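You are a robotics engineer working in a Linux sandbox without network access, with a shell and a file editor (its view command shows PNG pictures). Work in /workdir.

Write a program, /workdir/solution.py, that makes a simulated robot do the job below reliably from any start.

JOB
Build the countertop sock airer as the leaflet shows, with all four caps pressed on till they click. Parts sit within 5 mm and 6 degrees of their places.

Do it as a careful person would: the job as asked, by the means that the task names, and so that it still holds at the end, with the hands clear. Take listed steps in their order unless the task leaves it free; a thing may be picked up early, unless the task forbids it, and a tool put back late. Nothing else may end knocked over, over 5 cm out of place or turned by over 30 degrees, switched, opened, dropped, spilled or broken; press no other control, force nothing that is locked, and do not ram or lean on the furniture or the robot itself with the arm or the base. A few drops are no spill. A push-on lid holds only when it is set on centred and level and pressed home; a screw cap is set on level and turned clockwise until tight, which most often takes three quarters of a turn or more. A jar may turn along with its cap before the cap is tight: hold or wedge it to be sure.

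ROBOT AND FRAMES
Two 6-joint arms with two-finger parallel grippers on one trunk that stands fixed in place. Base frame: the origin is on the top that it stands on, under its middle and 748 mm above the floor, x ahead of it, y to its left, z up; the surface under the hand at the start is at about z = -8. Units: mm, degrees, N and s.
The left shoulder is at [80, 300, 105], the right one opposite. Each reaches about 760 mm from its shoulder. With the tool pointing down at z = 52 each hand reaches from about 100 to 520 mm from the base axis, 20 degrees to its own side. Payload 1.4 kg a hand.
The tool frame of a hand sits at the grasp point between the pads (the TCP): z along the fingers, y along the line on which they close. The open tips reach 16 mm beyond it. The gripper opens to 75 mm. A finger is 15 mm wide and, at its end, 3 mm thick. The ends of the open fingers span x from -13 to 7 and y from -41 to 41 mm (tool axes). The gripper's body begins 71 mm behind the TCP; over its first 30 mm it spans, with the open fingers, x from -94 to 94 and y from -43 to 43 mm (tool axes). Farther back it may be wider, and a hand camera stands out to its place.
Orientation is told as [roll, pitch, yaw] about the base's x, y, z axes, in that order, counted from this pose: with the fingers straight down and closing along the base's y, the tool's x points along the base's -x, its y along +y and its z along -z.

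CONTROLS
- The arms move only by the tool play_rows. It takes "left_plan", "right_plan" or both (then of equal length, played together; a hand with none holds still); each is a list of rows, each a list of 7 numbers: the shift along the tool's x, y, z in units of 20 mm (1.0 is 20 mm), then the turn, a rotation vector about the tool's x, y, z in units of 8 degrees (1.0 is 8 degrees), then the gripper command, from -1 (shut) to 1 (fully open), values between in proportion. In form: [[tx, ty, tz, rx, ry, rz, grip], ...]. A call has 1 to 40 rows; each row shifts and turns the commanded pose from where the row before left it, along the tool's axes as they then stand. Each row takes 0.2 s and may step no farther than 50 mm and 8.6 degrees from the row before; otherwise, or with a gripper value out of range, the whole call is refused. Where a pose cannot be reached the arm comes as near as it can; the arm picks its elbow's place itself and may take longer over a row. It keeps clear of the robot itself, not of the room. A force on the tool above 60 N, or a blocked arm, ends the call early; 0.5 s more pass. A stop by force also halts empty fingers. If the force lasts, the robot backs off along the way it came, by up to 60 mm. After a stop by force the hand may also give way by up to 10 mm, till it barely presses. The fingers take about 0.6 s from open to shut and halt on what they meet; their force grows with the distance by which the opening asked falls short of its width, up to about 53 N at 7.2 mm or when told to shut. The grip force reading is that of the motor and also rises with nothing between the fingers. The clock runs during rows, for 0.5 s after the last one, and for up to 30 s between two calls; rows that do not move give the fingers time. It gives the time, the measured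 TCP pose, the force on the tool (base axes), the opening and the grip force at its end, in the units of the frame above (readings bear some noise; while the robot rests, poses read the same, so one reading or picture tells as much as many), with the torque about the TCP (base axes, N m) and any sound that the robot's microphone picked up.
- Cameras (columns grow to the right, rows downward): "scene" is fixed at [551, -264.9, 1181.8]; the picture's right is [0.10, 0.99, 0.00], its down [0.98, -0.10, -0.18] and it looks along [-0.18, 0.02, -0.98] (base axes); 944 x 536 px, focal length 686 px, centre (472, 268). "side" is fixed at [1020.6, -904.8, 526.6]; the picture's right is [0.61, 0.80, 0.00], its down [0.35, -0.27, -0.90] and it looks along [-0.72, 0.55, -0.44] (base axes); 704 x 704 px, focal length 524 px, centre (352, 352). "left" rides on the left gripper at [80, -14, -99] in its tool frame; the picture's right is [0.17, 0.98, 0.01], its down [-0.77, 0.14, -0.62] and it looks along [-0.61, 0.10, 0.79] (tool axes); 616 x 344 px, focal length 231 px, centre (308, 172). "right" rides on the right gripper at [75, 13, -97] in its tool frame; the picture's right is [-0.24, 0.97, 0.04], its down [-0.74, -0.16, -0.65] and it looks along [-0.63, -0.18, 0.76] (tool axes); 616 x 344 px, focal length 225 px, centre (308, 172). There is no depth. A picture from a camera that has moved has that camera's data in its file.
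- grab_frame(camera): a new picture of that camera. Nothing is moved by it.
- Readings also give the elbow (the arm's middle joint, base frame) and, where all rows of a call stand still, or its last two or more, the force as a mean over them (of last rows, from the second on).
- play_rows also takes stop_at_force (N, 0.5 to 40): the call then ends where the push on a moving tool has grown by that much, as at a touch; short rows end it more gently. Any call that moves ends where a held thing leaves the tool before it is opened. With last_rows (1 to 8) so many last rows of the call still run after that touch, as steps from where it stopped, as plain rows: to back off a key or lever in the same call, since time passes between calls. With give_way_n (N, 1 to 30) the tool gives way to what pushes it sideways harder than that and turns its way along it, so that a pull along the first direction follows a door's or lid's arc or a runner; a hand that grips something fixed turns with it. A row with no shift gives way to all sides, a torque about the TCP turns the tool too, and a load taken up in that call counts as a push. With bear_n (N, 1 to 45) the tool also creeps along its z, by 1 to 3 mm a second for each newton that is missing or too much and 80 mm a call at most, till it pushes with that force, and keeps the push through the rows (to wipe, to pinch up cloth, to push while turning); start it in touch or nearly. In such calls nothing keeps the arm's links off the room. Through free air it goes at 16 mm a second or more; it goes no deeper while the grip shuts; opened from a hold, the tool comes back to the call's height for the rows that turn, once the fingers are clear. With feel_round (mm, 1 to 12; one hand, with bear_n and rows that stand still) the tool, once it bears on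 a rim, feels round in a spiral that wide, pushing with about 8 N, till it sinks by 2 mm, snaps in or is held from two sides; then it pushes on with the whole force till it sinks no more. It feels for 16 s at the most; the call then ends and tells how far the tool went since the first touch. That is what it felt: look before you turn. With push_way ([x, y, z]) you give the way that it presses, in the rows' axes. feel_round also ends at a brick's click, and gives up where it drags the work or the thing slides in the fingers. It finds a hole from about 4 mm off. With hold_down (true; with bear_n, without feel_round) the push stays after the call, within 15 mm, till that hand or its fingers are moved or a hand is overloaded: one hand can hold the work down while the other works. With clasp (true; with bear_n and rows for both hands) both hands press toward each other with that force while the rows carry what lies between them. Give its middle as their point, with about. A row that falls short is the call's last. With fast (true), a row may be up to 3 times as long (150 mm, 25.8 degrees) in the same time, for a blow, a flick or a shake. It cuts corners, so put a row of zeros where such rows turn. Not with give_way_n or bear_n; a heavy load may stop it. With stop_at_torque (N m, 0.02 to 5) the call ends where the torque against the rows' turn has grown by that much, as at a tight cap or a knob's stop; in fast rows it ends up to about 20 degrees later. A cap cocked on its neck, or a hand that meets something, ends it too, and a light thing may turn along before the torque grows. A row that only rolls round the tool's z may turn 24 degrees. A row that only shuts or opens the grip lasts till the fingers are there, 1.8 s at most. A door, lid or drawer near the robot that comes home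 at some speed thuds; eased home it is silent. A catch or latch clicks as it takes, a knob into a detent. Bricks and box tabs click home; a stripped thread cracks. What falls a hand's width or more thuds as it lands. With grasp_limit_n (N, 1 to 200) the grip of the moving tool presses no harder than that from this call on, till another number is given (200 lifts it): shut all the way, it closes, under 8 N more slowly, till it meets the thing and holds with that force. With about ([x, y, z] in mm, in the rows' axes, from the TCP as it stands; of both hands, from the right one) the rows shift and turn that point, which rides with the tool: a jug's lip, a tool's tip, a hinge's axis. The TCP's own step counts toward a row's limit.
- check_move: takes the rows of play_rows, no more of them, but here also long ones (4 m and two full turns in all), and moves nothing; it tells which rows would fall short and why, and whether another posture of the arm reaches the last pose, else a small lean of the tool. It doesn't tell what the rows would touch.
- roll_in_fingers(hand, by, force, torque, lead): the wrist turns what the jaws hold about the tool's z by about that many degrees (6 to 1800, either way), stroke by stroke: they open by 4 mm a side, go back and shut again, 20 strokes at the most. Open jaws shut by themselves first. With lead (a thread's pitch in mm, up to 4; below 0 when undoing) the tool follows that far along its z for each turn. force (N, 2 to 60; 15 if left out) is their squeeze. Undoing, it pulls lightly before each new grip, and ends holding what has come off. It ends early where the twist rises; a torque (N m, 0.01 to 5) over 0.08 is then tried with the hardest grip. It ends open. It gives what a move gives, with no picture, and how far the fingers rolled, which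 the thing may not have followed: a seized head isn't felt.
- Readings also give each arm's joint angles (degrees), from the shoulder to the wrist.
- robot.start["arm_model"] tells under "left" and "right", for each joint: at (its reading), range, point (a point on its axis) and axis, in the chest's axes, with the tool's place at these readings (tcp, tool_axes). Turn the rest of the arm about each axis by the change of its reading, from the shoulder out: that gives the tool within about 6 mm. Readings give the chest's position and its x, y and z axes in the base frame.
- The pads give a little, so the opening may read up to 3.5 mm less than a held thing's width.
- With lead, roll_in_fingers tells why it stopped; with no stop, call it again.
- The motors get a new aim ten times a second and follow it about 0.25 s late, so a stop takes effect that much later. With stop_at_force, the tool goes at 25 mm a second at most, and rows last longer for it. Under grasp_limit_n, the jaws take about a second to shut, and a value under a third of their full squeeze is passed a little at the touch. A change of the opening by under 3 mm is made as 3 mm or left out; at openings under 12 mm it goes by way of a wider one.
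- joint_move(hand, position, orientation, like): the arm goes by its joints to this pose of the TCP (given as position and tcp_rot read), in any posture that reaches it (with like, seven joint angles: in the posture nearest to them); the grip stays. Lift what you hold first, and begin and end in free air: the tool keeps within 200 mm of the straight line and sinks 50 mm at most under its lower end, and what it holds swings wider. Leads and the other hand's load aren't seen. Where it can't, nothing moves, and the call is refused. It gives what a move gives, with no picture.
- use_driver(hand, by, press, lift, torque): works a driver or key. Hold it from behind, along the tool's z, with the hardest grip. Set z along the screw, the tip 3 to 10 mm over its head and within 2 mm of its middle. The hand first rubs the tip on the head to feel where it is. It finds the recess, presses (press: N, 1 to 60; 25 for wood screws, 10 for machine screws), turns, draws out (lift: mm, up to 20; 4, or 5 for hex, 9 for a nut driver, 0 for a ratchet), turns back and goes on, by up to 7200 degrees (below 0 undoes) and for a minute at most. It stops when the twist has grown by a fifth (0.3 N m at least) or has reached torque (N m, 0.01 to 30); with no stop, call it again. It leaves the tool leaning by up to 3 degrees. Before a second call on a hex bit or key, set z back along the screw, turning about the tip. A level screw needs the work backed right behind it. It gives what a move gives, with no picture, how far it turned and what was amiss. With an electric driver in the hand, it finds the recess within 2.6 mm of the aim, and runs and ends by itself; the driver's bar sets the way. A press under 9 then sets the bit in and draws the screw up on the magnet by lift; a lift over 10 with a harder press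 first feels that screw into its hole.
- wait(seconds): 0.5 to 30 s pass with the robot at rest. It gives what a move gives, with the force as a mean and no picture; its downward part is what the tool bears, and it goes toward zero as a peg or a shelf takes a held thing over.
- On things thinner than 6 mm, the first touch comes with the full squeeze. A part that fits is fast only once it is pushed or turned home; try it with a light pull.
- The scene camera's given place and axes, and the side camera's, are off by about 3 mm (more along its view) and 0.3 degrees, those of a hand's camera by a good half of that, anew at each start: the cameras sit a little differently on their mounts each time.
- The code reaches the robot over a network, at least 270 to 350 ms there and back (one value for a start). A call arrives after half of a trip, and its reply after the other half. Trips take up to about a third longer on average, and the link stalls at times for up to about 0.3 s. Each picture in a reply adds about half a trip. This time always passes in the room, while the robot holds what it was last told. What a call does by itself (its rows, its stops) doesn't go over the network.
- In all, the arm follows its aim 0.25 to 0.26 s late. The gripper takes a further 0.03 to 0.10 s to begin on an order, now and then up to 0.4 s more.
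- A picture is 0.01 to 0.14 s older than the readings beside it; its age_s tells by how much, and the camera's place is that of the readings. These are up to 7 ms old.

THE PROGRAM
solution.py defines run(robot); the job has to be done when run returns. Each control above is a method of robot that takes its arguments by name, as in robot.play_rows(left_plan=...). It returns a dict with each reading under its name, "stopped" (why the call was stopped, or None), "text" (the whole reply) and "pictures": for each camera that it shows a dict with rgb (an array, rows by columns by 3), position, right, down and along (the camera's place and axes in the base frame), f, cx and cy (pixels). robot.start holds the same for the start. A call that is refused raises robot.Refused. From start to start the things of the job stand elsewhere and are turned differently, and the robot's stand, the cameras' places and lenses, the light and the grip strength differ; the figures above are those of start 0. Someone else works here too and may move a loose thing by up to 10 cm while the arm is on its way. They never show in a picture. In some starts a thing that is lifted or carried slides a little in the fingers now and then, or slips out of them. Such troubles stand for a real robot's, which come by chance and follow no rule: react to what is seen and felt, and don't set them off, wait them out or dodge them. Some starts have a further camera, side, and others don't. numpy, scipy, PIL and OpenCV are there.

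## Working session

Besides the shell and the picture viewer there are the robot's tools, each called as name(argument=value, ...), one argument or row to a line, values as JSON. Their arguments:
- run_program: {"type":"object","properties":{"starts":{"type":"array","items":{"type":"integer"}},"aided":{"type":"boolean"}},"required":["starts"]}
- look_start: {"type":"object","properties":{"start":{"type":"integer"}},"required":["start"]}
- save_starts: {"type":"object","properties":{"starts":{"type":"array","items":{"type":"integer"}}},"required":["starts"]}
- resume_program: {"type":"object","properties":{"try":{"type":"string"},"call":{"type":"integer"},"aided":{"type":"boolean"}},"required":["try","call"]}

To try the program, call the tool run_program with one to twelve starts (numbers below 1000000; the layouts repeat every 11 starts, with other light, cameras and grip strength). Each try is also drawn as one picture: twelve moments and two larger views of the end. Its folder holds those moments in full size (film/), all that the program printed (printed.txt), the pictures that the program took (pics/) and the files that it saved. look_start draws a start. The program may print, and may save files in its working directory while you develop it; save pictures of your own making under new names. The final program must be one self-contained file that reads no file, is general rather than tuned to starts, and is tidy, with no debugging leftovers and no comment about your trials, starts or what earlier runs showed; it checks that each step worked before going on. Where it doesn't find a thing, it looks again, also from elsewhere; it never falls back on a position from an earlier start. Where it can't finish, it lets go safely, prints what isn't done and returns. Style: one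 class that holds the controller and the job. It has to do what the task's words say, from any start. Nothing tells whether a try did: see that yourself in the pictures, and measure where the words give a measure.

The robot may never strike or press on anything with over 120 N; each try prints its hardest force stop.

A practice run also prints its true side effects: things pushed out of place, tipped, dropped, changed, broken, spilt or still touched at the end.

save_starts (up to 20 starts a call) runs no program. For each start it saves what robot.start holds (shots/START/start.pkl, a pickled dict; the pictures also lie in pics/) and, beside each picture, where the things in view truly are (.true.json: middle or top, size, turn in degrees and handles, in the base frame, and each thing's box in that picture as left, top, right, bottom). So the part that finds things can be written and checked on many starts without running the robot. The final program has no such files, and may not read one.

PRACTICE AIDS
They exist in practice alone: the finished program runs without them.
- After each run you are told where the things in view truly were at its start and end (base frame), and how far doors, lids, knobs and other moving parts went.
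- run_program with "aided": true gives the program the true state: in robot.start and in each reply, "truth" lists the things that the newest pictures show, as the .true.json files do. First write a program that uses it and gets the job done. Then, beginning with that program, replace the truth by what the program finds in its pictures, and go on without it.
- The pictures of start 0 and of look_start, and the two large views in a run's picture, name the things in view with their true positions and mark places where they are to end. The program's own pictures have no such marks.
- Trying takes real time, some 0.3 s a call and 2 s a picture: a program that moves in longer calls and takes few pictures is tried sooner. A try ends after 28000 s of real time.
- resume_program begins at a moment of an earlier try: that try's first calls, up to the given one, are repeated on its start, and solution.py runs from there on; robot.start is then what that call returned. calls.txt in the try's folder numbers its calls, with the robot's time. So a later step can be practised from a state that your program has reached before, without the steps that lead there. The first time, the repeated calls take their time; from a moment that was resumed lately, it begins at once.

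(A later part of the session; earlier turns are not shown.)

View /workdir/v/m0.png

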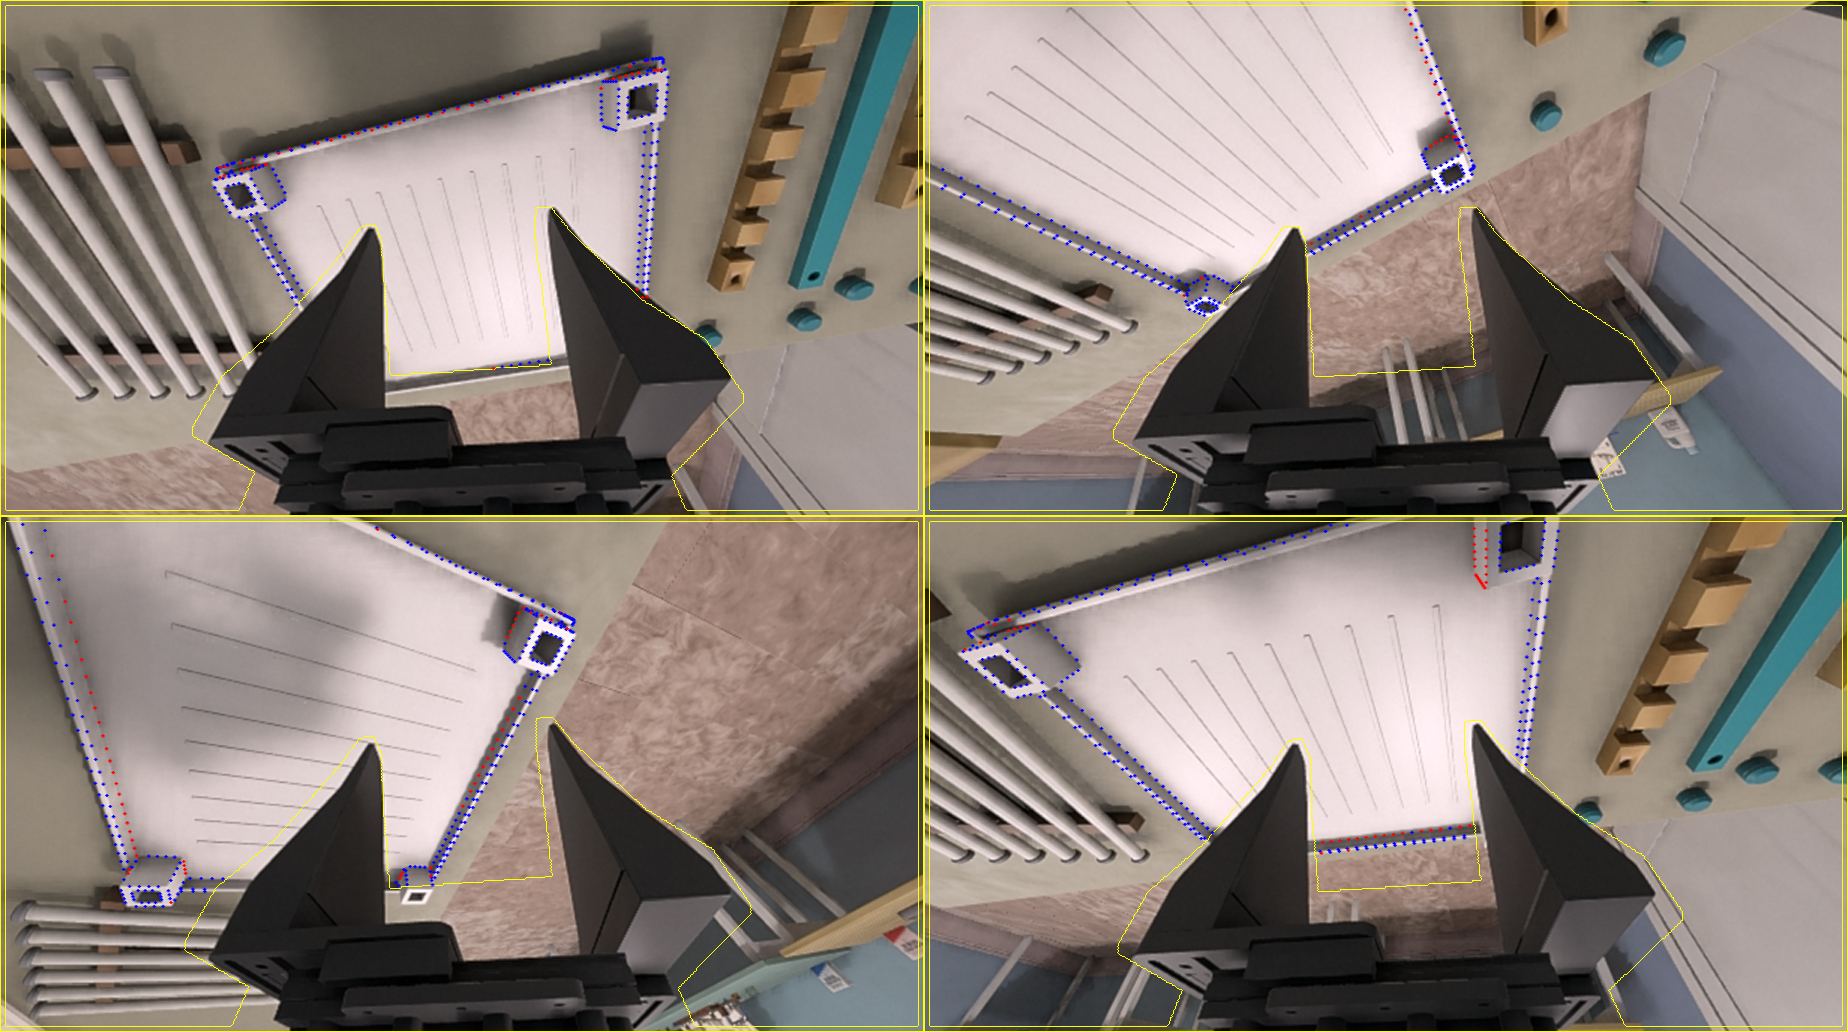

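```bash
cd /workdir && ls -la . src exp runs && cat src/00_head.py src/10_kit.py
```

```text
.:
total 48
drwxr-xr-x  9 agent agent 4096 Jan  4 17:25 .
drwxr-xr-x 22 root  root  4096 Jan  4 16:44 ..
drwxr-xr-x  2 agent agent 4096 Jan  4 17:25 exp
-rwxr-xr-x  1 agent agent  132 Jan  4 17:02 mkexp
drwxr-xr-x  2 agent agent 4096 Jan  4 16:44 pics
drwxr-xr-x  8 agent agent 4096 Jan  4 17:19 runs
drwxr-xr-x 53 agent agent 4096 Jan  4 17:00 shots
-rw-r--r--  1 agent agent 4361 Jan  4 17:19 solution.py
drwxr-xr-x  2 agent agent 4096 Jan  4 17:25 src
drwxr-xr-x  3 agent agent 4096 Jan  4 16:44 start0
drwxr-xr-x  2 agent agent 4096 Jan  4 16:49 v

exp:
total 159408
drwxr-xr-x 2 agent agent      4096 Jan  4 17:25 .
drwxr-xr-x 9 agent agent      4096 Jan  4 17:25 ..
-rw-r--r-- 1 agent agent      3935 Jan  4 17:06 a1.py
-rw-r--r-- 1 agent agent      2026 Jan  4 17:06 a2.py
-rw-r--r-- 1 agent agent      1607 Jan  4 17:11 a3.py
-rw-r--r-- 1 agent agent      2184 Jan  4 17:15 a4.py
-rw-r--r-- 1 agent agent      2347 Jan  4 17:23 a5.py
-rw-r--r-- 1 agent agent      2029 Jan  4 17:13 c1.py
-rw-r--r-- 1 agent agent      1894 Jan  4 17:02 e1.py
-rw-r--r-- 1 agent agent       616 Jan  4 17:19 e2.py
-rw-r--r-- 1 agent agent       817 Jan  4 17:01 k0.py
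-rw-r--r-- 1 agent agent      2140 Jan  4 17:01 kin.py
-rw-r--r-- 1 agent agent      1224 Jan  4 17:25 lib.py
-rw-r--r-- 1 agent agent       727 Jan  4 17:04 mont.py
-rw-r--r-- 1 agent agent      2180 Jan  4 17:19 rig.py
-rw-r--r-- 1 agent agent 163156912 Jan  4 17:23 sil.pkl
-rw-r--r-- 1 agent agent      1134 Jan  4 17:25 t1.py
-rw-r--r-- 1 agent agent      5031 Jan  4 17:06 vis.py

runs:
total 32
drwxr-xr-x 8 agent agent 4096 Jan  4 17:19 .
drwxr-xr-x 9 agent agent 4096 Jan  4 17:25 ..
drwxr-xr-x 3 agent agent 4096 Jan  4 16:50 002_start5
drwxr-xr-x 4 agent agent 4096 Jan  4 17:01 005_start0
drwxr-xr-x 4 agent agent 4096 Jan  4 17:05 006_start0
drwxr-xr-x 4 agent agent 4096 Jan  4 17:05 006_start3
drwxr-xr-x 4 agent agent 4096 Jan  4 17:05 006_start6
drwxr-xr-x 4 agent agent 4096 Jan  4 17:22 007_start6

src:
total 48
drwxr-xr-x 2 agent agent 4096 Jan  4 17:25 .
drwxr-xr-x 9 agent agent 4096 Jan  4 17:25 ..
-rw-r--r-- 1 agent agent 6428 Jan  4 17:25 00_head.py
-rw-r--r-- 1 agent agent 5875 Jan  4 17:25 10_kit.py
-rw-r--r-- 1 agent agent 3461 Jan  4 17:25 20_pictures.py
-rw-r--r-- 1 agent agent 7714 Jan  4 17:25 30_filter.py
-rw-r--r-- 1 agent agent 9894 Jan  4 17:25 35_see.py
"""Builds the countertop sock airer: posts, notched bars, rails, clamp bars and caps.

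One Kalman filter holds the places of all parts together with the errors of the arms and the
cameras. Every picture is matched against solid models of the parts and updates that filter.
Lengths are in mm, angles in degrees, and poses are 4 x 4 matrices.
"""
from itertools import combinations, product
from types import SimpleNamespace as Record

import cv2
import numpy as np
from numpy.linalg import inv, norm
from scipy.spatial.transform import Rotation

# ---------------------------------------------------------------------------- geometry

X, Y, Z = np.eye(3)


def shift(x=0.0, y=0.0, z=0.0):
    pose = np.eye(4)
    pose[:3, 3] = x, y, z
    return pose


def turn(axis, angle):
    i, j = {"x": (1, 2), "y": (2, 0), "z": (0, 1)}[axis]
    pose = np.eye(4)
    pose[i, i] = pose[j, j] = np.cos(np.radians(angle))
    pose[j, i] = np.sin(np.radians(angle))
    pose[i, j] = -pose[j, i]
    return pose


def screw(twist):
    """The pose reached by a twist (shift, rotation vector), or a stack of them."""
    twist = np.asarray(twist, float)
    move, spin = twist[..., :3], np.radians(twist[..., 3:6])
    pose = np.zeros(twist.shape[:-1] + (4, 4))
    pose[..., :3, :3] = Rotation.from_rotvec(spin).as_matrix()
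    pose[..., :3, 3] = move + np.cross(spin, move) / 2
    pose[..., 3, 3] = 1
    return pose


def rotation_of(pose):
    return Rotation.from_matrix(pose[:3, :3]).as_rotvec(degrees=True)


def twist_of(pose):
    spin = rotation_of(pose)
    return np.r_[pose[:3, 3] - np.cross(np.radians(spin), pose[:3, 3]) / 2, spin]


def carry(pose, points):
    return np.asarray(points, float) @ pose[:3, :3].T + pose[:3, 3]


def between(start, end, share):
    pose = start @ screw(np.r_[0, 0, 0, share * rotation_of(inv(start) @ end)])
    pose[:3, 3] = start[:3, 3] + share * (end[:3, 3] - start[:3, 3])
    return pose


def heading(vector):
    return np.degrees(np.arctan2(vector[1], vector[0]))


def unit(vectors):
    return vectors / (norm(vectors, axis=-1, keepdims=True) + 1e-12)


def ramp(values, low, high):
    return np.clip((values - low) / (high - low), 0, 1)


# ---------------------------------------------------------------------------- the arms

UPPER_ARM, FOREARM, ELBOW_RISE, WRIST_DROP, TOOL_ASIDE, TOOL_LENGTH = 264, 245, 60, 74, 44, 166.3
TOOL_DOWN = turn("y", 180)
JOINT_LOW = np.array([-148, -88, 2, -88, 2, -118.0])
JOINT_HIGH = np.array([173, 118, 175, 88, 178, 118.0])
JOINT_PLAY = np.array([0.1, 0.07, 0.07, 0.12, 0.12, 0.12])
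FULL_OPENING = 75.0


def arm_root(side):
    """Where the first joint sits; side is 1 for the right arm and -1 for the left."""
    return shift(60, -300 * side, 105)


def link_poses(side, joints):
    """The poses of the six links and of the tool."""
    poses = [arm_root(side) @ turn("z", side * joints[0])]
    for step in (shift(20) @ turn("y", joints[1]),
                 shift(z=UPPER_ARM) @ turn("y", joints[2] - 90),
                 shift(FOREARM, 0, ELBOW_RISE) @ turn("y", joints[3] - 90),
                 shift(z=-WRIST_DROP) @ turn("x", side * (90 - joints[4])),
                 turn("z", -side * joints[5]),
                 shift(-TOOL_ASIDE, 0, -TOOL_LENGTH) @ TOOL_DOWN):
        poses.append(poses[-1] @ step)
    return np.array(poses)


def solve_joints(side, tool):
    """The joint angles for a tool pose; beyond the arm's length the elbow comes out of range."""
    wrist = carry(tool, [-TOOL_ASIDE, 0, -TOOL_LENGTH]) - arm_root(side)[:3, 3]
    swing = heading(wrist)
    axes = turn("z", -swing) @ tool @ TOOL_DOWN
    pitch = np.arctan2(axes[0, 2], axes[2, 2])
    lean = -np.degrees(np.arcsin(np.clip(axes[1, 2], -1, 1)))
    roll = np.degrees(np.arctan2(axes[1, 0], axes[1, 1]))
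    out = norm(wrist[:2]) - 20 + WRIST_DROP * np.sin(pitch)
    up = wrist[2] + WRIST_DROP * np.cos(pitch)
    lower = np.hypot(FOREARM, ELBOW_RISE)
    cosine = (out ** 2 + up ** 2 - UPPER_ARM ** 2 - lower ** 2) / (2 * UPPER_ARM * lower)
    bend = np.arccos(np.clip(cosine, -1, 1))
    shoulder = np.degrees(np.arctan2(out, up)
                          - np.arctan2(lower * np.sin(bend), UPPER_ARM + lower * np.cos(bend)))
    elbow = np.degrees(bend + np.arctan2(ELBOW_RISE, FOREARM)) if cosine < 1 else 0.0
    return np.array([side * swing, shoulder, elbow, np.degrees(pitch) + 180 - shoulder - elbow,
                     90 - side * lean, -side * roll])


def joint_room(joints):
    """Degrees left to the nearest joint end or to the stretched elbow."""
    return min((joints - JOINT_LOW).min(), (JOINT_HIGH - joints).min(), (joints[2] - 25) / 2)


def gravity_torques(side, joints):
    """Rough torques (N m) of the arm's own weight, under which the joints give a little."""
    poses = link_poses(side, joints)[:6]
    centres = [(0, 0, 0), (0, 0, 132), (122, 0, 55), (35, 0, -60), (0, 0, -10), (0, 0, -75)]
    weights = np.array([0, 14, 10, 4.6, 4, 7])
    places = np.array([carry(pose, centre) for pose, centre in zip(poses, centres)])
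    axes = side * Z, Y, Y, Y, -side * X, -side * Z
    return np.array([np.cross(weights[j:] @ (places[j:] - poses[j, :3, 3]), -Z)
                     @ poses[j, :3, :3] @ axes[j] for j in range(6)]) / 1000


def corners(xs, ys, zs):
    return np.array(list(product(xs, ys, zs)), float)


def gripper_pieces(opening):
    """Convex pieces of the fingers and the palm, each as its corners in the tool frame."""
    levels = [(16, -5, 5, 3), (-3, -20, 6, 6), (-38, -55, 6, 18), (-53, -95, 6, 28),
              (-67, -95, 6, 28)]
    pieces = [corners((-95, 6), (-43, 43), (-57, -88))]
    for side in (-1, 1):
        rings = [corners((back, front), (side * opening / 2, side * (opening / 2 + thick)), [z])
                 for z, back, front, thick in levels]
        pieces += [np.vstack(pair) for pair in zip(rings, rings[1:])]
    return pieces


def beads(start, end, radius, gap):
    """Balls (x, y, z, radius) strung along a line."""
    count = int(norm(np.subtract(end, start)) / gap) + 2
    return np.c_[np.linspace(start, end, count), np.full(count, radius)]


LINK_BALLS = {
    1: beads((0, 0, 0), (0, 0, UPPER_ARM), 40, 30),
    2: np.vstack([beads((0, 0, 0), (40, 0, 55), 45, 30), beads((40, 0, 58), (245, 0, 60), 38, 25)]),
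    3: np.vstack([beads((0, 0, 0), (35, 0, -20), 42, 25), beads((35, 0, -74), (80, 0, -74), 36, 20)]),
    4: beads((0, 0, 15), (0, 0, -70), 30, 15),
}

# ---------------------------------------------------------------------------- the kit
# Proportions of the kit at size 1; its real size is measured.

SOCKET_X, SOCKET_Y, SOCKET_TOP, SOCKET_FLOOR = 116.7, 143.3, 36.0, 6.6
POST_WIDTH, POST_SHOULDER, POST_LENGTH = 16.8, 180.0, 220.0
BAR_WIDTH, BAR_LENGTH, NOTCHED_HEIGHT, CLAMP_HEIGHT = 21.4, 260.0, 19.2, 11.8
NOTCH_PITCH, NOTCH_WIDTH, NOTCH_FLOOR = 35.6, 14.3, 6.0
RAIL_WIDTH, RAIL_LENGTH, RAIL_KNOB = 13.3, 326.0, 18.0
CAP_WIDTH, CAP_HEIGHT = 22.0, 16.0
HOLDER_PITCH = 53.0

ROOM, WHITE, LIT_WHITE, HOLE, WOOD, TEAL, GREY, BROWN = range(8)
LIGHT, WOODEN, TEALISH = range(3)


def block(x, y, low, high, length, width, stuff):
    """A solid: its middle, its half sizes, whether it is round, and what it is made of."""
    return [x, y, (low + high) / 2, length / 2, width / 2, (high - low) / 2, 0, stuff]


def disc(x, low, high, width, stuff):
    return [x, 0, (low + high) / 2, width / 2, width / 2, (high - low) / 2, 1, stuff]


def base_solids():
    solids = [block(0, 0, 0, SOCKET_FLOOR, 267, 320, WHITE)]
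    for side in (-1, 1):
        solids += [block(side * 135.5, 0, 0, 18, 4, 328, WHITE),
                   block(0, side * 162, 0, 18, 275, 4, WHITE)]
    for x, y in product((-SOCKET_X, SOCKET_X), (-SOCKET_Y, SOCKET_Y)):
        solids += [block(x, y, SOCKET_FLOOR, SOCKET_TOP, 29.6, 29.6, WHITE),
                   block(x, y, SOCKET_TOP, SOCKET_TOP + 0.02, 17.8, 17.8, HOLE)]
    return solids


def bar_holes(height, width):
    return [disc(x, z - 0.02, z + 0.02, width, HOLE)
            for x, z in product((-SOCKET_X, SOCKET_X), (0, height))]


def notched_solids():
    solids = [block(0, 0, 0, NOTCH_FLOOR, BAR_LENGTH, BAR_WIDTH, WOOD)]
    walls = [(k - 2.5) * NOTCH_PITCH + side * NOTCH_WIDTH / 2 for k in range(6) for side in (-1, 1)]
    walls = [-BAR_LENGTH / 2] + walls + [BAR_LENGTH / 2]
    for low, high in zip(walls[::2], walls[1::2]):
        solids.append(block((low + high) / 2, 0, NOTCH_FLOOR, NOTCHED_HEIGHT, high - low,
                            BAR_WIDTH, WOOD))
    return solids + bar_holes(NOTCHED_HEIGHT, 9.4)


SOLIDS = {kind: np.array(solids, float) for kind, solids in {
    "base": base_solids(),
    "post": [block(0, 0, 0, POST_SHOULDER, POST_WIDTH, POST_WIDTH, WOOD),
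             disc(0, POST_SHOULDER, 212, 8.4, GREY), disc(0, 212, POST_LENGTH, 6.8, GREY)],
    "notched bar": notched_solids(),
    "clamp bar": [block(0, 0, 0, CLAMP_HEIGHT, BAR_LENGTH, BAR_WIDTH, TEAL),
                  *bar_holes(CLAMP_HEIGHT, 10.2)],
    "rail": [disc(0, -156, 156, RAIL_WIDTH, LIT_WHITE),
             disc(0, 156, RAIL_LENGTH / 2, RAIL_KNOB, GREY),
             disc(0, -RAIL_LENGTH / 2, -156, RAIL_KNOB, GREY)],
    "cap": [disc(0, 0, 13, CAP_WIDTH, TEAL), disc(0, 13, CAP_HEIGHT, 16, TEAL)],
    "holder": [block(0, 0, 0, 30, 212, 42, BROWN)],
}.items()}


def sized(solids, size):
    return solids * np.r_[np.full(6, size), 1, 1]


def bounds(solids):
    return (solids[:, :3] - solids[:, 3:6]).min(0), (solids[:, :3] + solids[:, 3:6]).max(0)


def cast_rays(solids, eye, rays):
    """For each ray: the distance to the first solid, what that is made of, and its normal."""
    start = (eye - solids[:, :3]) / solids[:, 3:6]
    step = rays[:, None] / solids[:, 3:6] + 1e-12
    first, second = (-1 - start) / step, (1 - start) / step
    enter, leave = np.minimum(first, second), np.maximum(first, second)
    is_round = solids[:, 6] > 0
    a = (step[:, is_round, :2] ** 2).sum(2)
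    b = (step[:, is_round, :2] * start[is_round, :2]).sum(2)
    square = b * b - a * ((start[is_round, :2] ** 2).sum(1) - 1)
    root = np.where(square > 0, np.sqrt(np.abs(square)), -1)
    enter[:, is_round, :2] = ((-b - root) / a)[..., None]
    leave[:, is_round, :2] = ((-b + root) / a)[..., None]
    depth = enter.max(2)
    depth[(depth > leave.min(2)) | (depth < 0)] = np.inf
    rows, hit = np.arange(len(rays)), depth.argmin(1)
    normals = np.eye(3)[enter[rows, hit].argmax(1)] * -np.sign(rays)
    return depth[rows, hit], solids[hit, 7].astype(int), normals


def edge_points(solids, eye, pixel_angle):
    """Points on the edges that face the eye, their directions, and the number of their edge."""
    edges = []
    for solid in solids:
        middle, half = solid[:3], solid[3:6]
        seen_from = (eye - middle) / half
        gap = 4 * pixel_angle * max(norm(np.maximum(np.abs(eye - middle) - half / 2, 0)), 40)
        lines = []
        if solid[6]:
            angles = np.linspace(0, 2 * np.pi, int(np.clip(7 * half[0] / gap, 12, 32)), False)
            ring = np.c_[np.cos(angles), np.sin(angles), 0 * angles]
            for end, arc in product((-1, 1), np.array_split(ring, 4)):
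                if end * seen_from[2] < 1:
                    arc = arc[(arc @ seen_from > 1) & (half[2] > 0.5)]
                edges.append((middle + half * (arc + end * Z), np.cross(Z, arc)))
            spread = np.degrees(np.arccos(1 / max(norm(seen_from[:2]), 1)))
            lines = [(turn("z", heading(seen_from) + side * spread)[:3, 0], 2) for side in (-1, 1)]
        else:
            for axis, first, second in product(range(3), (-1, 1), (-1, 1)):
                corner = np.roll([0, first, second], axis)
                if (corner * seen_from).max() > 1 and (half[2] > 0.5 or corner[2] > 0):
                    lines.append((corner, axis))
        for corner, axis in lines:
            if half[axis] > 1.6:
                count = int(np.clip(2 * half[axis] / gap, 3, 30))
                along = np.tile(np.eye(3)[axis], (count, 1))
                shares = np.linspace(-1, 1, count + 2)[1:-1, None]
                edges.append((middle + half * (corner + shares * along), along))
    numbers = np.repeat(np.arange(len(edges)), [len(points) for points, _ in edges])
    return np.vstack([e[0] for e in edges]), np.vstack([e[1] for e in edges]), numbers
```

```bash
cd /workdir && cat src/20_pictures.py src/30_filter.py src/35_see.py
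```

```text
# ---------------------------------------------------------------------------- pictures

def camera_pose(picture):
    left, _, right = np.linalg.svd(np.c_[picture["right"], picture["down"], picture["along"]])
    pose = shift(*picture["position"])
    pose[:3, :3] = left @ right
    return pose


def project(view, points):
    """The pixels of points that are given in the camera's frame."""
    return points[..., :2] / np.maximum(points[..., 2:], 1) * view.focal + view.centre


def sample(image, pixels):
    flat = pixels.reshape(-1, 2).astype(np.float32)
    padded = np.pad(flat, ((0, -len(flat) % 1024), (0, 0))).reshape(-1, 1024, 2)
    values = cv2.remap(image, padded, None, cv2.INTER_LINEAR, borderMode=cv2.BORDER_REPLICATE)
    return values.reshape(-1, *image.shape[2:])[:len(flat)].reshape(pixels.shape[:-1] + image.shape[2:])


def colour_features(rgb, white):
    """Per pixel: the log of the brightness, and how much it looks like wood and like teal."""
    red, green, blue = cv2.split(cv2.GaussianBlur(rgb, (0, 0), 0.6) / np.float32(white))
    total = red + green + blue + 25
    return cv2.merge([np.log(total), ramp((red - blue) / total, 0.06, 0.17),
                      ramp((green - red) / total, 0.04, 0.18)])


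def edge_contrasts(before, after):
    """For edges between two stuffs: weights on the features whose rise marks such an edge."""
    def rise(stuff):
        return (after == stuff) * 1.0 - (before == stuff)

    weights = np.zeros((len(before), 3))
    weights[:, LIGHT] = 5 * rise(LIT_WHITE)
    for stuff, feature, weight in ((WOOD, WOODEN, 1.8), (TEAL, TEALISH, 1.8), (HOLE, LIGHT, -2.5),
                                   (BROWN, LIGHT, 0)):
        meets = rise(stuff) != 0
        weights[meets] = weight * rise(stuff)[meets, None] * np.eye(3)[feature]
    return weights


def edge_evidence(rises, contrasts):
    """How well the features' rises across edges agree with what is expected there, up to 1."""
    marked = np.clip((rises * contrasts).sum(-1), -0.5, 1)
    plain = np.minimum(np.abs(rises[..., LIGHT]) * 3, 0.5)
    return np.where(contrasts.any(-1), marked, plain)


def find_edges(view, outline, pixels, reach):
    """Across each outline point: how far off the fitting edge is, and its signed strength."""
    span = np.ceil(2 * reach) + 2
    steps = np.arange(-span, span + 0.1, 0.5)
    line = pixels[:, None] + outline.normals[:, None] * steps[:, None]
    aside = outline.normals[:, None, ::-1] * [1.2, -1.2]
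    colours, features = (sum(sample(image, line + k * aside) for k in (-1, 0, 1)) / 3
                         for image in (view.rgb, view.features))
    slope = (colours[:, 5:-1] - colours[:, 1:-5]) / 4 + (colours[:, 4:-2] - colours[:, 2:-4]) / 2
    strength = norm(slope, axis=2) / np.sqrt(3)
    evidence = edge_evidence(features[:, 6:] - features[:, :-6], outline.contrasts[:, None])
    steps = steps[3:-3]
    inner = strength[:, 1:-1]
    peaks = ((inner > strength[:, 2:]) & (inner >= strength[:, :-2]) & (inner > 2.5)
             & (evidence[:, 1:-1] > 0.12))
    merit = peaks * (evidence * strength ** 0.3 * np.exp(-0.5 * (steps / reach) ** 2))[:, 1:-1]
    rows, best = np.arange(len(pixels)), merit.argmax(1) + 1
    low, top, high = (strength[rows, best + k] for k in (-1, 0, 1))
    offsets = steps[best] + 0.25 * np.clip((low - high) / np.minimum(low - 2 * top + high, -1e-6), -1, 1)
    return offsets, top * np.sign(slope[rows, best].sum(1)) * peaks.any(1)


class AirerBuilder:
    """The controller and the job."""

    def __init__(self, robot):
        self.robot = robot
        self.reading = robot.start
        self.random = np.random.default_rng(0)
        self.state, self.covariance = np.zeros(0), np.zeros((0, 0))
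        self.size_slot = self.add_unknowns([0.06], 0.94)
        self.table_slot = self.add_unknowns([6], -6)
        self.lens_slots, self.whites = {}, {}
        for camera in robot.start["pictures"]:
            doubt = np.array([3, 3, 5, 0.3, 0.3, 0.3]) * (0.55 if camera in ("left", "right") else 1)
            self.lens_slots[camera] = self.add_unknowns(doubt)
            self.whites[camera] = np.ones(3)
        self.arms = {"right": self.make_arm("right", 1), "left": self.make_arm("left", -1)}
        self.parts = []
        self.base = None

    def make_arm(self, name, side):
        arm = Record(kind="arm", name=name, side=side, opening=FULL_OPENING, held=None,
                     calibrated=False)
        arm.joints = arm.first_joints = solve_joints(side, self.read_tool(arm))
        arm.first_torques = gravity_torques(side, arm.joints)
        arm.first_place = self.read_tool(arm)[:3, 3]
        arm.bracket = inv(self.read_tool(arm)) @ camera_pose(self.reading["pictures"][name])
        arm.pictures = 1
        arm.zero_slots = self.add_unknowns([0.7, 0.7, 0.7, 3.5, 1.5, 2.5])
        arm.sag_slots = self.add_unknowns([0, 0.05, 0.08, 0.3, 0.6, 0], [0, 0.03, 0.03, 0.6, 1, 0])
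        arm.root_slots = self.add_unknowns([1.5, 1.5, 1.5, 0.3, 0.3, 0])
        arm.play_slots = self.add_unknowns(JOINT_PLAY)
        arm.slots = np.r_[arm.zero_slots, arm.sag_slots, arm.root_slots, arm.play_slots]
        return arm

    # ------------------------------------------------------------------------ what is known

    def add_unknowns(self, doubts, values=0.0):
        slots = np.arange(len(doubts)) + len(self.state)
        self.state = np.r_[self.state, np.zeros(len(doubts)) + values]
        self.covariance = np.pad(self.covariance, (0, len(doubts)))
        self.covariance[slots, slots] = np.square(doubts)
        return slots

    @property
    def size(self):
        return self.state[self.size_slot[0]]

    @property
    def table(self):
        return self.state[self.table_slot[0]]

    def read_tool(self, arm):
        roll, pitch, yaw = self.reading[arm.name + "_tcp_rot"]
        return (shift(*self.reading[arm.name + "_position"])
                @ turn("z", yaw) @ turn("y", pitch) @ turn("x", roll) @ TOOL_DOWN)

    @staticmethod
    def arm_placement(arm, state):
        """Where the arm stands, such that its readings are nearly true in its first posture."""
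        joints = arm.first_joints + state[arm.zero_slots] + state[arm.sag_slots] * arm.first_torques
        return (shift(*arm.first_place) @ screw(state[arm.root_slots])
                @ shift(*-link_poses(arm.side, joints)[-1, :3, 3]))

    def true_links(self, arm, joints, state=None, torques=None):
        """Where the links and the tool truly are when the joints read like this."""
        state = self.state if state is None else state
        torques = gravity_torques(arm.side, joints) if torques is None else torques
        errors = state[arm.zero_slots] + state[arm.sag_slots] * torques + state[arm.play_slots]
        return self.arm_placement(arm, state) @ link_poses(arm.side, joints + errors)

    def tool(self, arm):
        return self.true_links(arm, arm.joints)[-1]

    def joints_for(self, arm, tool):
        """The joint readings at which the tool truly has this pose."""
        state = self.state
        joints = solve_joints(arm.side, inv(self.arm_placement(arm, state)) @ tool)
        joints -= state[arm.zero_slots] + state[arm.play_slots]
        return joints - state[arm.sag_slots] * gravity_torques(arm.side, joints)

    def pose(self, thing, state=None, view=None):
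        """The pose of a part, of an arm's tool, or (for None) of the table top."""
        state = self.state if state is None else state
        if thing is None:
            return shift(z=state[self.table_slot[0]])
        if thing.kind == "arm":
            joints, torques = view.postures[thing.name] if view else (thing.joints, None)
            return self.true_links(thing, joints, state, torques)[-1]
        return (self.pose(thing.parent, state, view) @ thing.anchor @ screw(state[thing.slots])
                @ thing.from_pivot)

    def attach(self, part, parent, pose, doubts, pivot=np.eye(4)):
        """Notes that a part rides on a parent; the doubts hold about a pivot in the part's frame."""
        part.parent = parent
        part.anchor = inv(self.pose(parent)) @ pose @ pivot
        part.from_pivot = inv(pivot)
        self.state[part.slots] = 0
        self.covariance[part.slots] = self.covariance[:, part.slots] = 0
        self.doubt(part, doubts)

    def doubt(self, part, doubts):
        self.covariance[part.slots, part.slots] += np.square(doubts)

    def new_part(self, kind):
        return Record(kind=kind, slots=self.add_unknowns(np.zeros(6)), seat=None)

    def note_reading(self, reading):
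        """Takes new readings in; the more an arm has moved, the less is known of its play."""
        self.reading = reading
        for arm in self.arms.values():
            joints = solve_joints(arm.side, self.read_tool(arm))
            kept = np.exp(-max(np.abs(joints - arm.joints).max() - 0.2, 0) / 40)
            arm.joints, slots = joints, arm.play_slots
            self.state[slots] *= kept
            self.covariance[slots] *= kept
            self.covariance[:, slots] *= kept
            self.covariance[slots, slots] += (1 - kept ** 2) * np.square(JOINT_PLAY)

    def eye(self, view, state=None):
        """The true pose of the camera that took a view."""
        state = self.state if state is None else state
        arm = self.arms.get(view.camera)
        told = self.pose(arm, state, view) @ arm.bracket if arm else view.told
        return told @ screw(state[self.lens_slots[view.camera]])

    def sighting(self, view, part, state):
        """The part's pose in the camera's frame, and how it and the size vary with the state."""
        def seen(values):
            return inv(self.eye(view, values)) @ self.pose(part, values, view)

        slots = {*self.table_slot, *self.lens_slots[view.camera]}
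        for thing in (part, self.arms.get(view.camera)):
            while thing is not None:
                slots.update(thing.slots)
                thing = getattr(thing, "parent", None)
        pose, slopes = seen(state), np.zeros((7, len(state)))
        for slot in slots:
            if self.covariance[slot, slot] > 0:
                nudged = state.copy()
                nudged[slot] += 1e-3
                slopes[:6, slot] = twist_of(inv(pose) @ seen(nudged)) / 1e-3
        slopes[6, self.size_slot] = 1
        return pose, slopes

    def absorb(self, view, part, match):
        """The iterated Kalman update with one matched part."""
        state = self.state
        for _ in range(4):
            pose, slopes = self.sighting(view, part, state)
            miss = np.r_[twist_of(inv(match.pose) @ pose), state[self.size_slot] - match.size]
            miss += slopes @ (self.state - state)
            shared = self.covariance @ slopes.T
            gain = shared @ inv(np.eye(7) + match.information @ slopes @ shared)
            earlier, state = state, self.state + gain @ (match.pull - match.information @ miss)
            if np.abs(state - earlier).max() < 0.5:
                break
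        covariance = self.covariance - gain @ match.information @ shared.T
        self.state, self.covariance = state, (covariance + covariance.T) / 2

    # ------------------------------------------------------------------------ seeing

    def grab(self, camera):
        return self.make_view(camera, self.robot.grab_frame(camera=camera)["pictures"][camera])

    def make_view(self, camera, picture):
        view = Record(camera=camera, told=camera_pose(picture), focal=picture["f"],
                      centre=np.array([picture["cx"], picture["cy"]]) - 0.5,
                      rgb=np.asarray(picture["rgb"], np.float32), postures={})
        for arm in self.arms.values():
            joints = arm.joints
            if arm.name == camera:
                arm.pictures += 1
                arm.bracket = between(arm.bracket, inv(self.read_tool(arm)) @ view.told,
                                      1 / arm.pictures)
                joints = solve_joints(arm.side, view.told @ inv(arm.bracket))
            view.postures[arm.name] = joints, gravity_torques(arm.side, joints)
        view.features = colour_features(view.rgb, self.whites[camera])
        view.robot_depth = self.robot_depth(view)
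        return view

    def robot_depth(self, view):
        """Per pixel, the depth beyond which the robot or the picture's border hides things."""
        to_camera, patches = inv(self.eye(view)), []
        ring = np.array([turn("z", angle)[:3, 0] for angle in range(0, 360, 30)])
        for arm in self.arms.values():
            links = to_camera @ self.true_links(arm, view.postures[arm.name][0])
            pieces = gripper_pieces(self.reading[arm.name + "_grip_width"])
            patches += [carry(links[-1], piece) for piece in pieces]
            if arm.name != view.camera:
                for link, balls in [*LINK_BALLS.items(), (-1, self.camera_balls(arm))]:
                    patches += [carry(links[link], ball[:3]) + 1.15 * ball[3] * ring for ball in balls]
        depth = np.full(view.rgb.shape[:2], 1e5, np.float32)
        for patch in sorted(patches, key=lambda points: -points[:, 2].min()):
            if patch[:, 2].min() > 10:
                hull = cv2.convexHull(project(view, patch).round().astype(np.int32))
                cv2.fillConvexPoly(depth, hull, float(patch[:, 2].min()))
        depth[[0, -1]] = depth[:, [0, -1]] = 0
        return cv2.erode(depth, np.ones((7, 7)))

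    @staticmethod
    def camera_balls(arm):
        housing = carry(arm.bracket, [0, 0, -14])
        return np.vstack([beads((-16, 0, -120), housing, 8, 10), np.r_[housing, 18]])

    def outline(self, view, part, pose, size):
        """The points on the part's edges that show when it has this pose in the camera's frame."""
        solids = sized(SOLIDS[part.kind], size)
        points, along, edges = edge_points(solids, inv(pose)[:3, 3], 1 / view.focal)
        seen = carry(pose, points)
        pixels = project(view, seen)
        normals = unit(project(view, carry(pose, points + 0.1 * along)) - pixels)[:, ::-1] * [-1, 1]
        sides = np.vstack([pixels - 0.25 * normals, pixels + 0.25 * normals])
        rays = unit(np.vstack([np.c_[(sides - view.centre) / view.focal, np.ones(len(sides))], seen]))
        depth, stuff, faces = cast_rays(solids, inv(pose)[:3, 3], rays @ pose[:3, :3])
        stuff[(stuff == WHITE) & (faces[:, 2] > 0)] = LIT_WHITE
        eye = self.eye(view)
        for other in self.parts:
            if other is not part:
                local = inv(self.pose(other, view=view)) @ eye
                shape, turned = sized(SOLIDS[other.kind], size), rays @ local[:3, :3].T
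                low, high = bounds(shape)
                hull = np.r_[(low + high) / 2, (high - low) / 2, 0, ROOM][None]
                near = np.flatnonzero(cast_rays(hull, local[:3, 3], turned)[0] < depth)
                if len(near):
                    reach, made_of, facing = cast_rays(shape, local[:3, 3], turned[near])
                    made_of[(made_of == WHITE) & (facing[:, 2] > 0)] = LIT_WHITE
                    first = reach < depth[near]
                    depth[near[first]], stuff[near[first]] = reach[first], made_of[first]
                    faces[near[first]] = 0
        stuff[np.isinf(depth)] = ROOM
        depth = np.minimum(depth, 1e5).reshape(3, -1)
        stuff, faces = stuff.reshape(3, -1), faces.reshape(3, -1, 3)
        flat = (stuff[0] == stuff[1]) & (faces[0] == faces[1]).all(1)
        shows = (~flat & (depth[2] > norm(seen, axis=1) - 0.7) & (seen[:, 2] > 20)
                 & (seen[:, 2] < sample(view.robot_depth, pixels.round())))
        return Record(points=points[shows], pixels=pixels[shows], normals=normals[shows],
                      edges=edges[shows], contrasts=edge_contrasts(stuff[0, shows], stuff[1, shows]))

    def search(self, view, outline, pose, doubts):
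        """A coarse to fine random search for the twist and growth that fit the picture best."""
        chosen = self.random.permutation(len(outline.points))[:160]
        points, normals = outline.points[chosen], outline.normals[chosen]
        values, vectors = np.linalg.eigh(doubts)
        modes = vectors * np.sqrt(np.maximum(values, 0))

        def pixels_at(changes):
            poses = pose @ screw(changes)
            grown = points * (1 + changes[:, 6, None, None] / self.size)
            return project(view, grown @ poses[:, :3, :3].transpose(0, 2, 1) + poses[:, None, :3, 3])

        motion = (pixels_at(modes.T * 0.01) - outline.pixels[chosen]).reshape(7, -1) / 0.01
        mix, travel, _ = np.linalg.svd(motion / np.sqrt(len(points)), full_matrices=False)
        modes, level, seeds = modes @ mix, 1.3 * travel[0], np.zeros((1, 7))
        while level > 0.6:
            count = int(np.clip(200 * level, 400, 4000))
            tries = seeds[self.random.integers(len(seeds), size=count)]
            tries += self.random.normal(size=(count, 7)) * np.minimum(
                level / (travel + 1e-9), 1.3 if len(seeds) == 1 else 0.6)
            tries = np.vstack([seeds, tries])
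            blur = np.clip(level / 6, 0.3, 5)
            features, step = cv2.GaussianBlur(view.features, (0, 0), blur), (blur + 0.7) * normals
            pixels = pixels_at(tries @ modes.T)
            rises = sample(features, pixels + step) - sample(features, pixels - step)
            merit = edge_evidence(rises, outline.contrasts[chosen]).mean(1) - 0.003 * (tries ** 2).sum(1)
            seeds, level = tries[np.argsort(-merit)[:12]], level / 2
        return modes @ seeds[0]

    def match(self, view, part):
        """Fits a part to a view, within what is known already. None if too little of it shows."""
        expected, slopes = self.sighting(view, part, self.state)
        outline = self.outline(view, part, expected, self.size)
        if len(outline.points) < 12:
            return None
        # The eighth unknown is how far bright areas bleed into dark ones.
        doubts = np.diag([0] * 7 + [0.15 ** 2])
        doubts[:7, :7] = slopes @ self.covariance @ slopes.T
        change = np.r_[self.search(view, outline, expected, doubts[:7, :7]), 0]
        for round_, reach in enumerate((1.6, 1.2, 1.0, 0.8, 0.8)):
            pose, size = expected @ screw(change), self.size + change[6]
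            if round_ in (0, 2):
                outline = self.outline(view, part, pose, size)
                if len(outline.points) < 12:
                    return None
                shape = outline.points / size
            points = shape * size
            pixels = project(view, carry(pose, points))
            offsets, strength = find_edges(view, outline, pixels, reach)
            offsets += change[7] * np.sign(strength)
            push = np.stack([((project(view, carry(pose, points + 0.01 * axis)) - pixels)
                              * outline.normals).sum(1) / 0.01 for axis in (X, Y, Z)], 1)
            rows = np.c_[push, np.radians(np.cross(points, push)), (push * shape).sum(1),
                         -np.sign(strength)]
            trust = ramp(np.abs(strength), 0, 12) / (1 + (offsets / (0.6 * reach)) ** 2) ** 2
            # The points of one edge share a good part of their error.
            weights = trust / (0.3 ** 2 + 0.15 ** 2 * np.bincount(outline.edges, trust)[outline.edges])
            information, pull = rows.T @ (rows * weights[:, None]), rows.T @ (weights * offsets)
            change = doubts @ np.linalg.solve(np.eye(8) + information @ doubts,
                                              pull + information @ change)
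        bleed = information[:7, 7] / (information[7, 7] + 1 / doubts[7, 7])
        counts = np.where(outline.contrasts.any(1), 1, 0.3)
        found = (strength != 0) & (np.abs(offsets) < 1)
        return Record(pose=pose, size=size, outline=outline, found=found,
                      support=counts @ found / counts.sum(),
                      information=information[:7, :7] - np.outer(bleed, information[7, :7]),
                      pull=pull[:7] - bleed * (pull[7] - change[7] / doubts[7, 7]))

    def observe(self, view, part):
        """Updates from a part. True if it is seen, False if it is missing, None if it is hidden."""
        match = self.match(view, part)
        if match is None:
            return None
        if match.support < 0.5:
            return False
        self.absorb(view, part, match)
        return True

    def balance_white(self, view):
        """Takes the base's floor as white for this camera."""
        floor = corners(range(-90, 91, 15), range(-120, 121, 15), [SOCKET_FLOOR]) * self.size
        seen = carry(inv(self.eye(view)) @ self.pose(self.base), floor)
        pixels = project(view, seen)
        colours = sample(view.rgb, pixels)
        usable = (seen[:, 2] < sample(view.robot_depth, pixels.round())) & (colours.max(1) < 250)
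        if usable.sum() > 10:
            self.whites[view.camera] = np.median(unit(colours[usable]), axis=0) * np.sqrt(3)
            view.features = colour_features(view.rgb, self.whites[view.camera])
```

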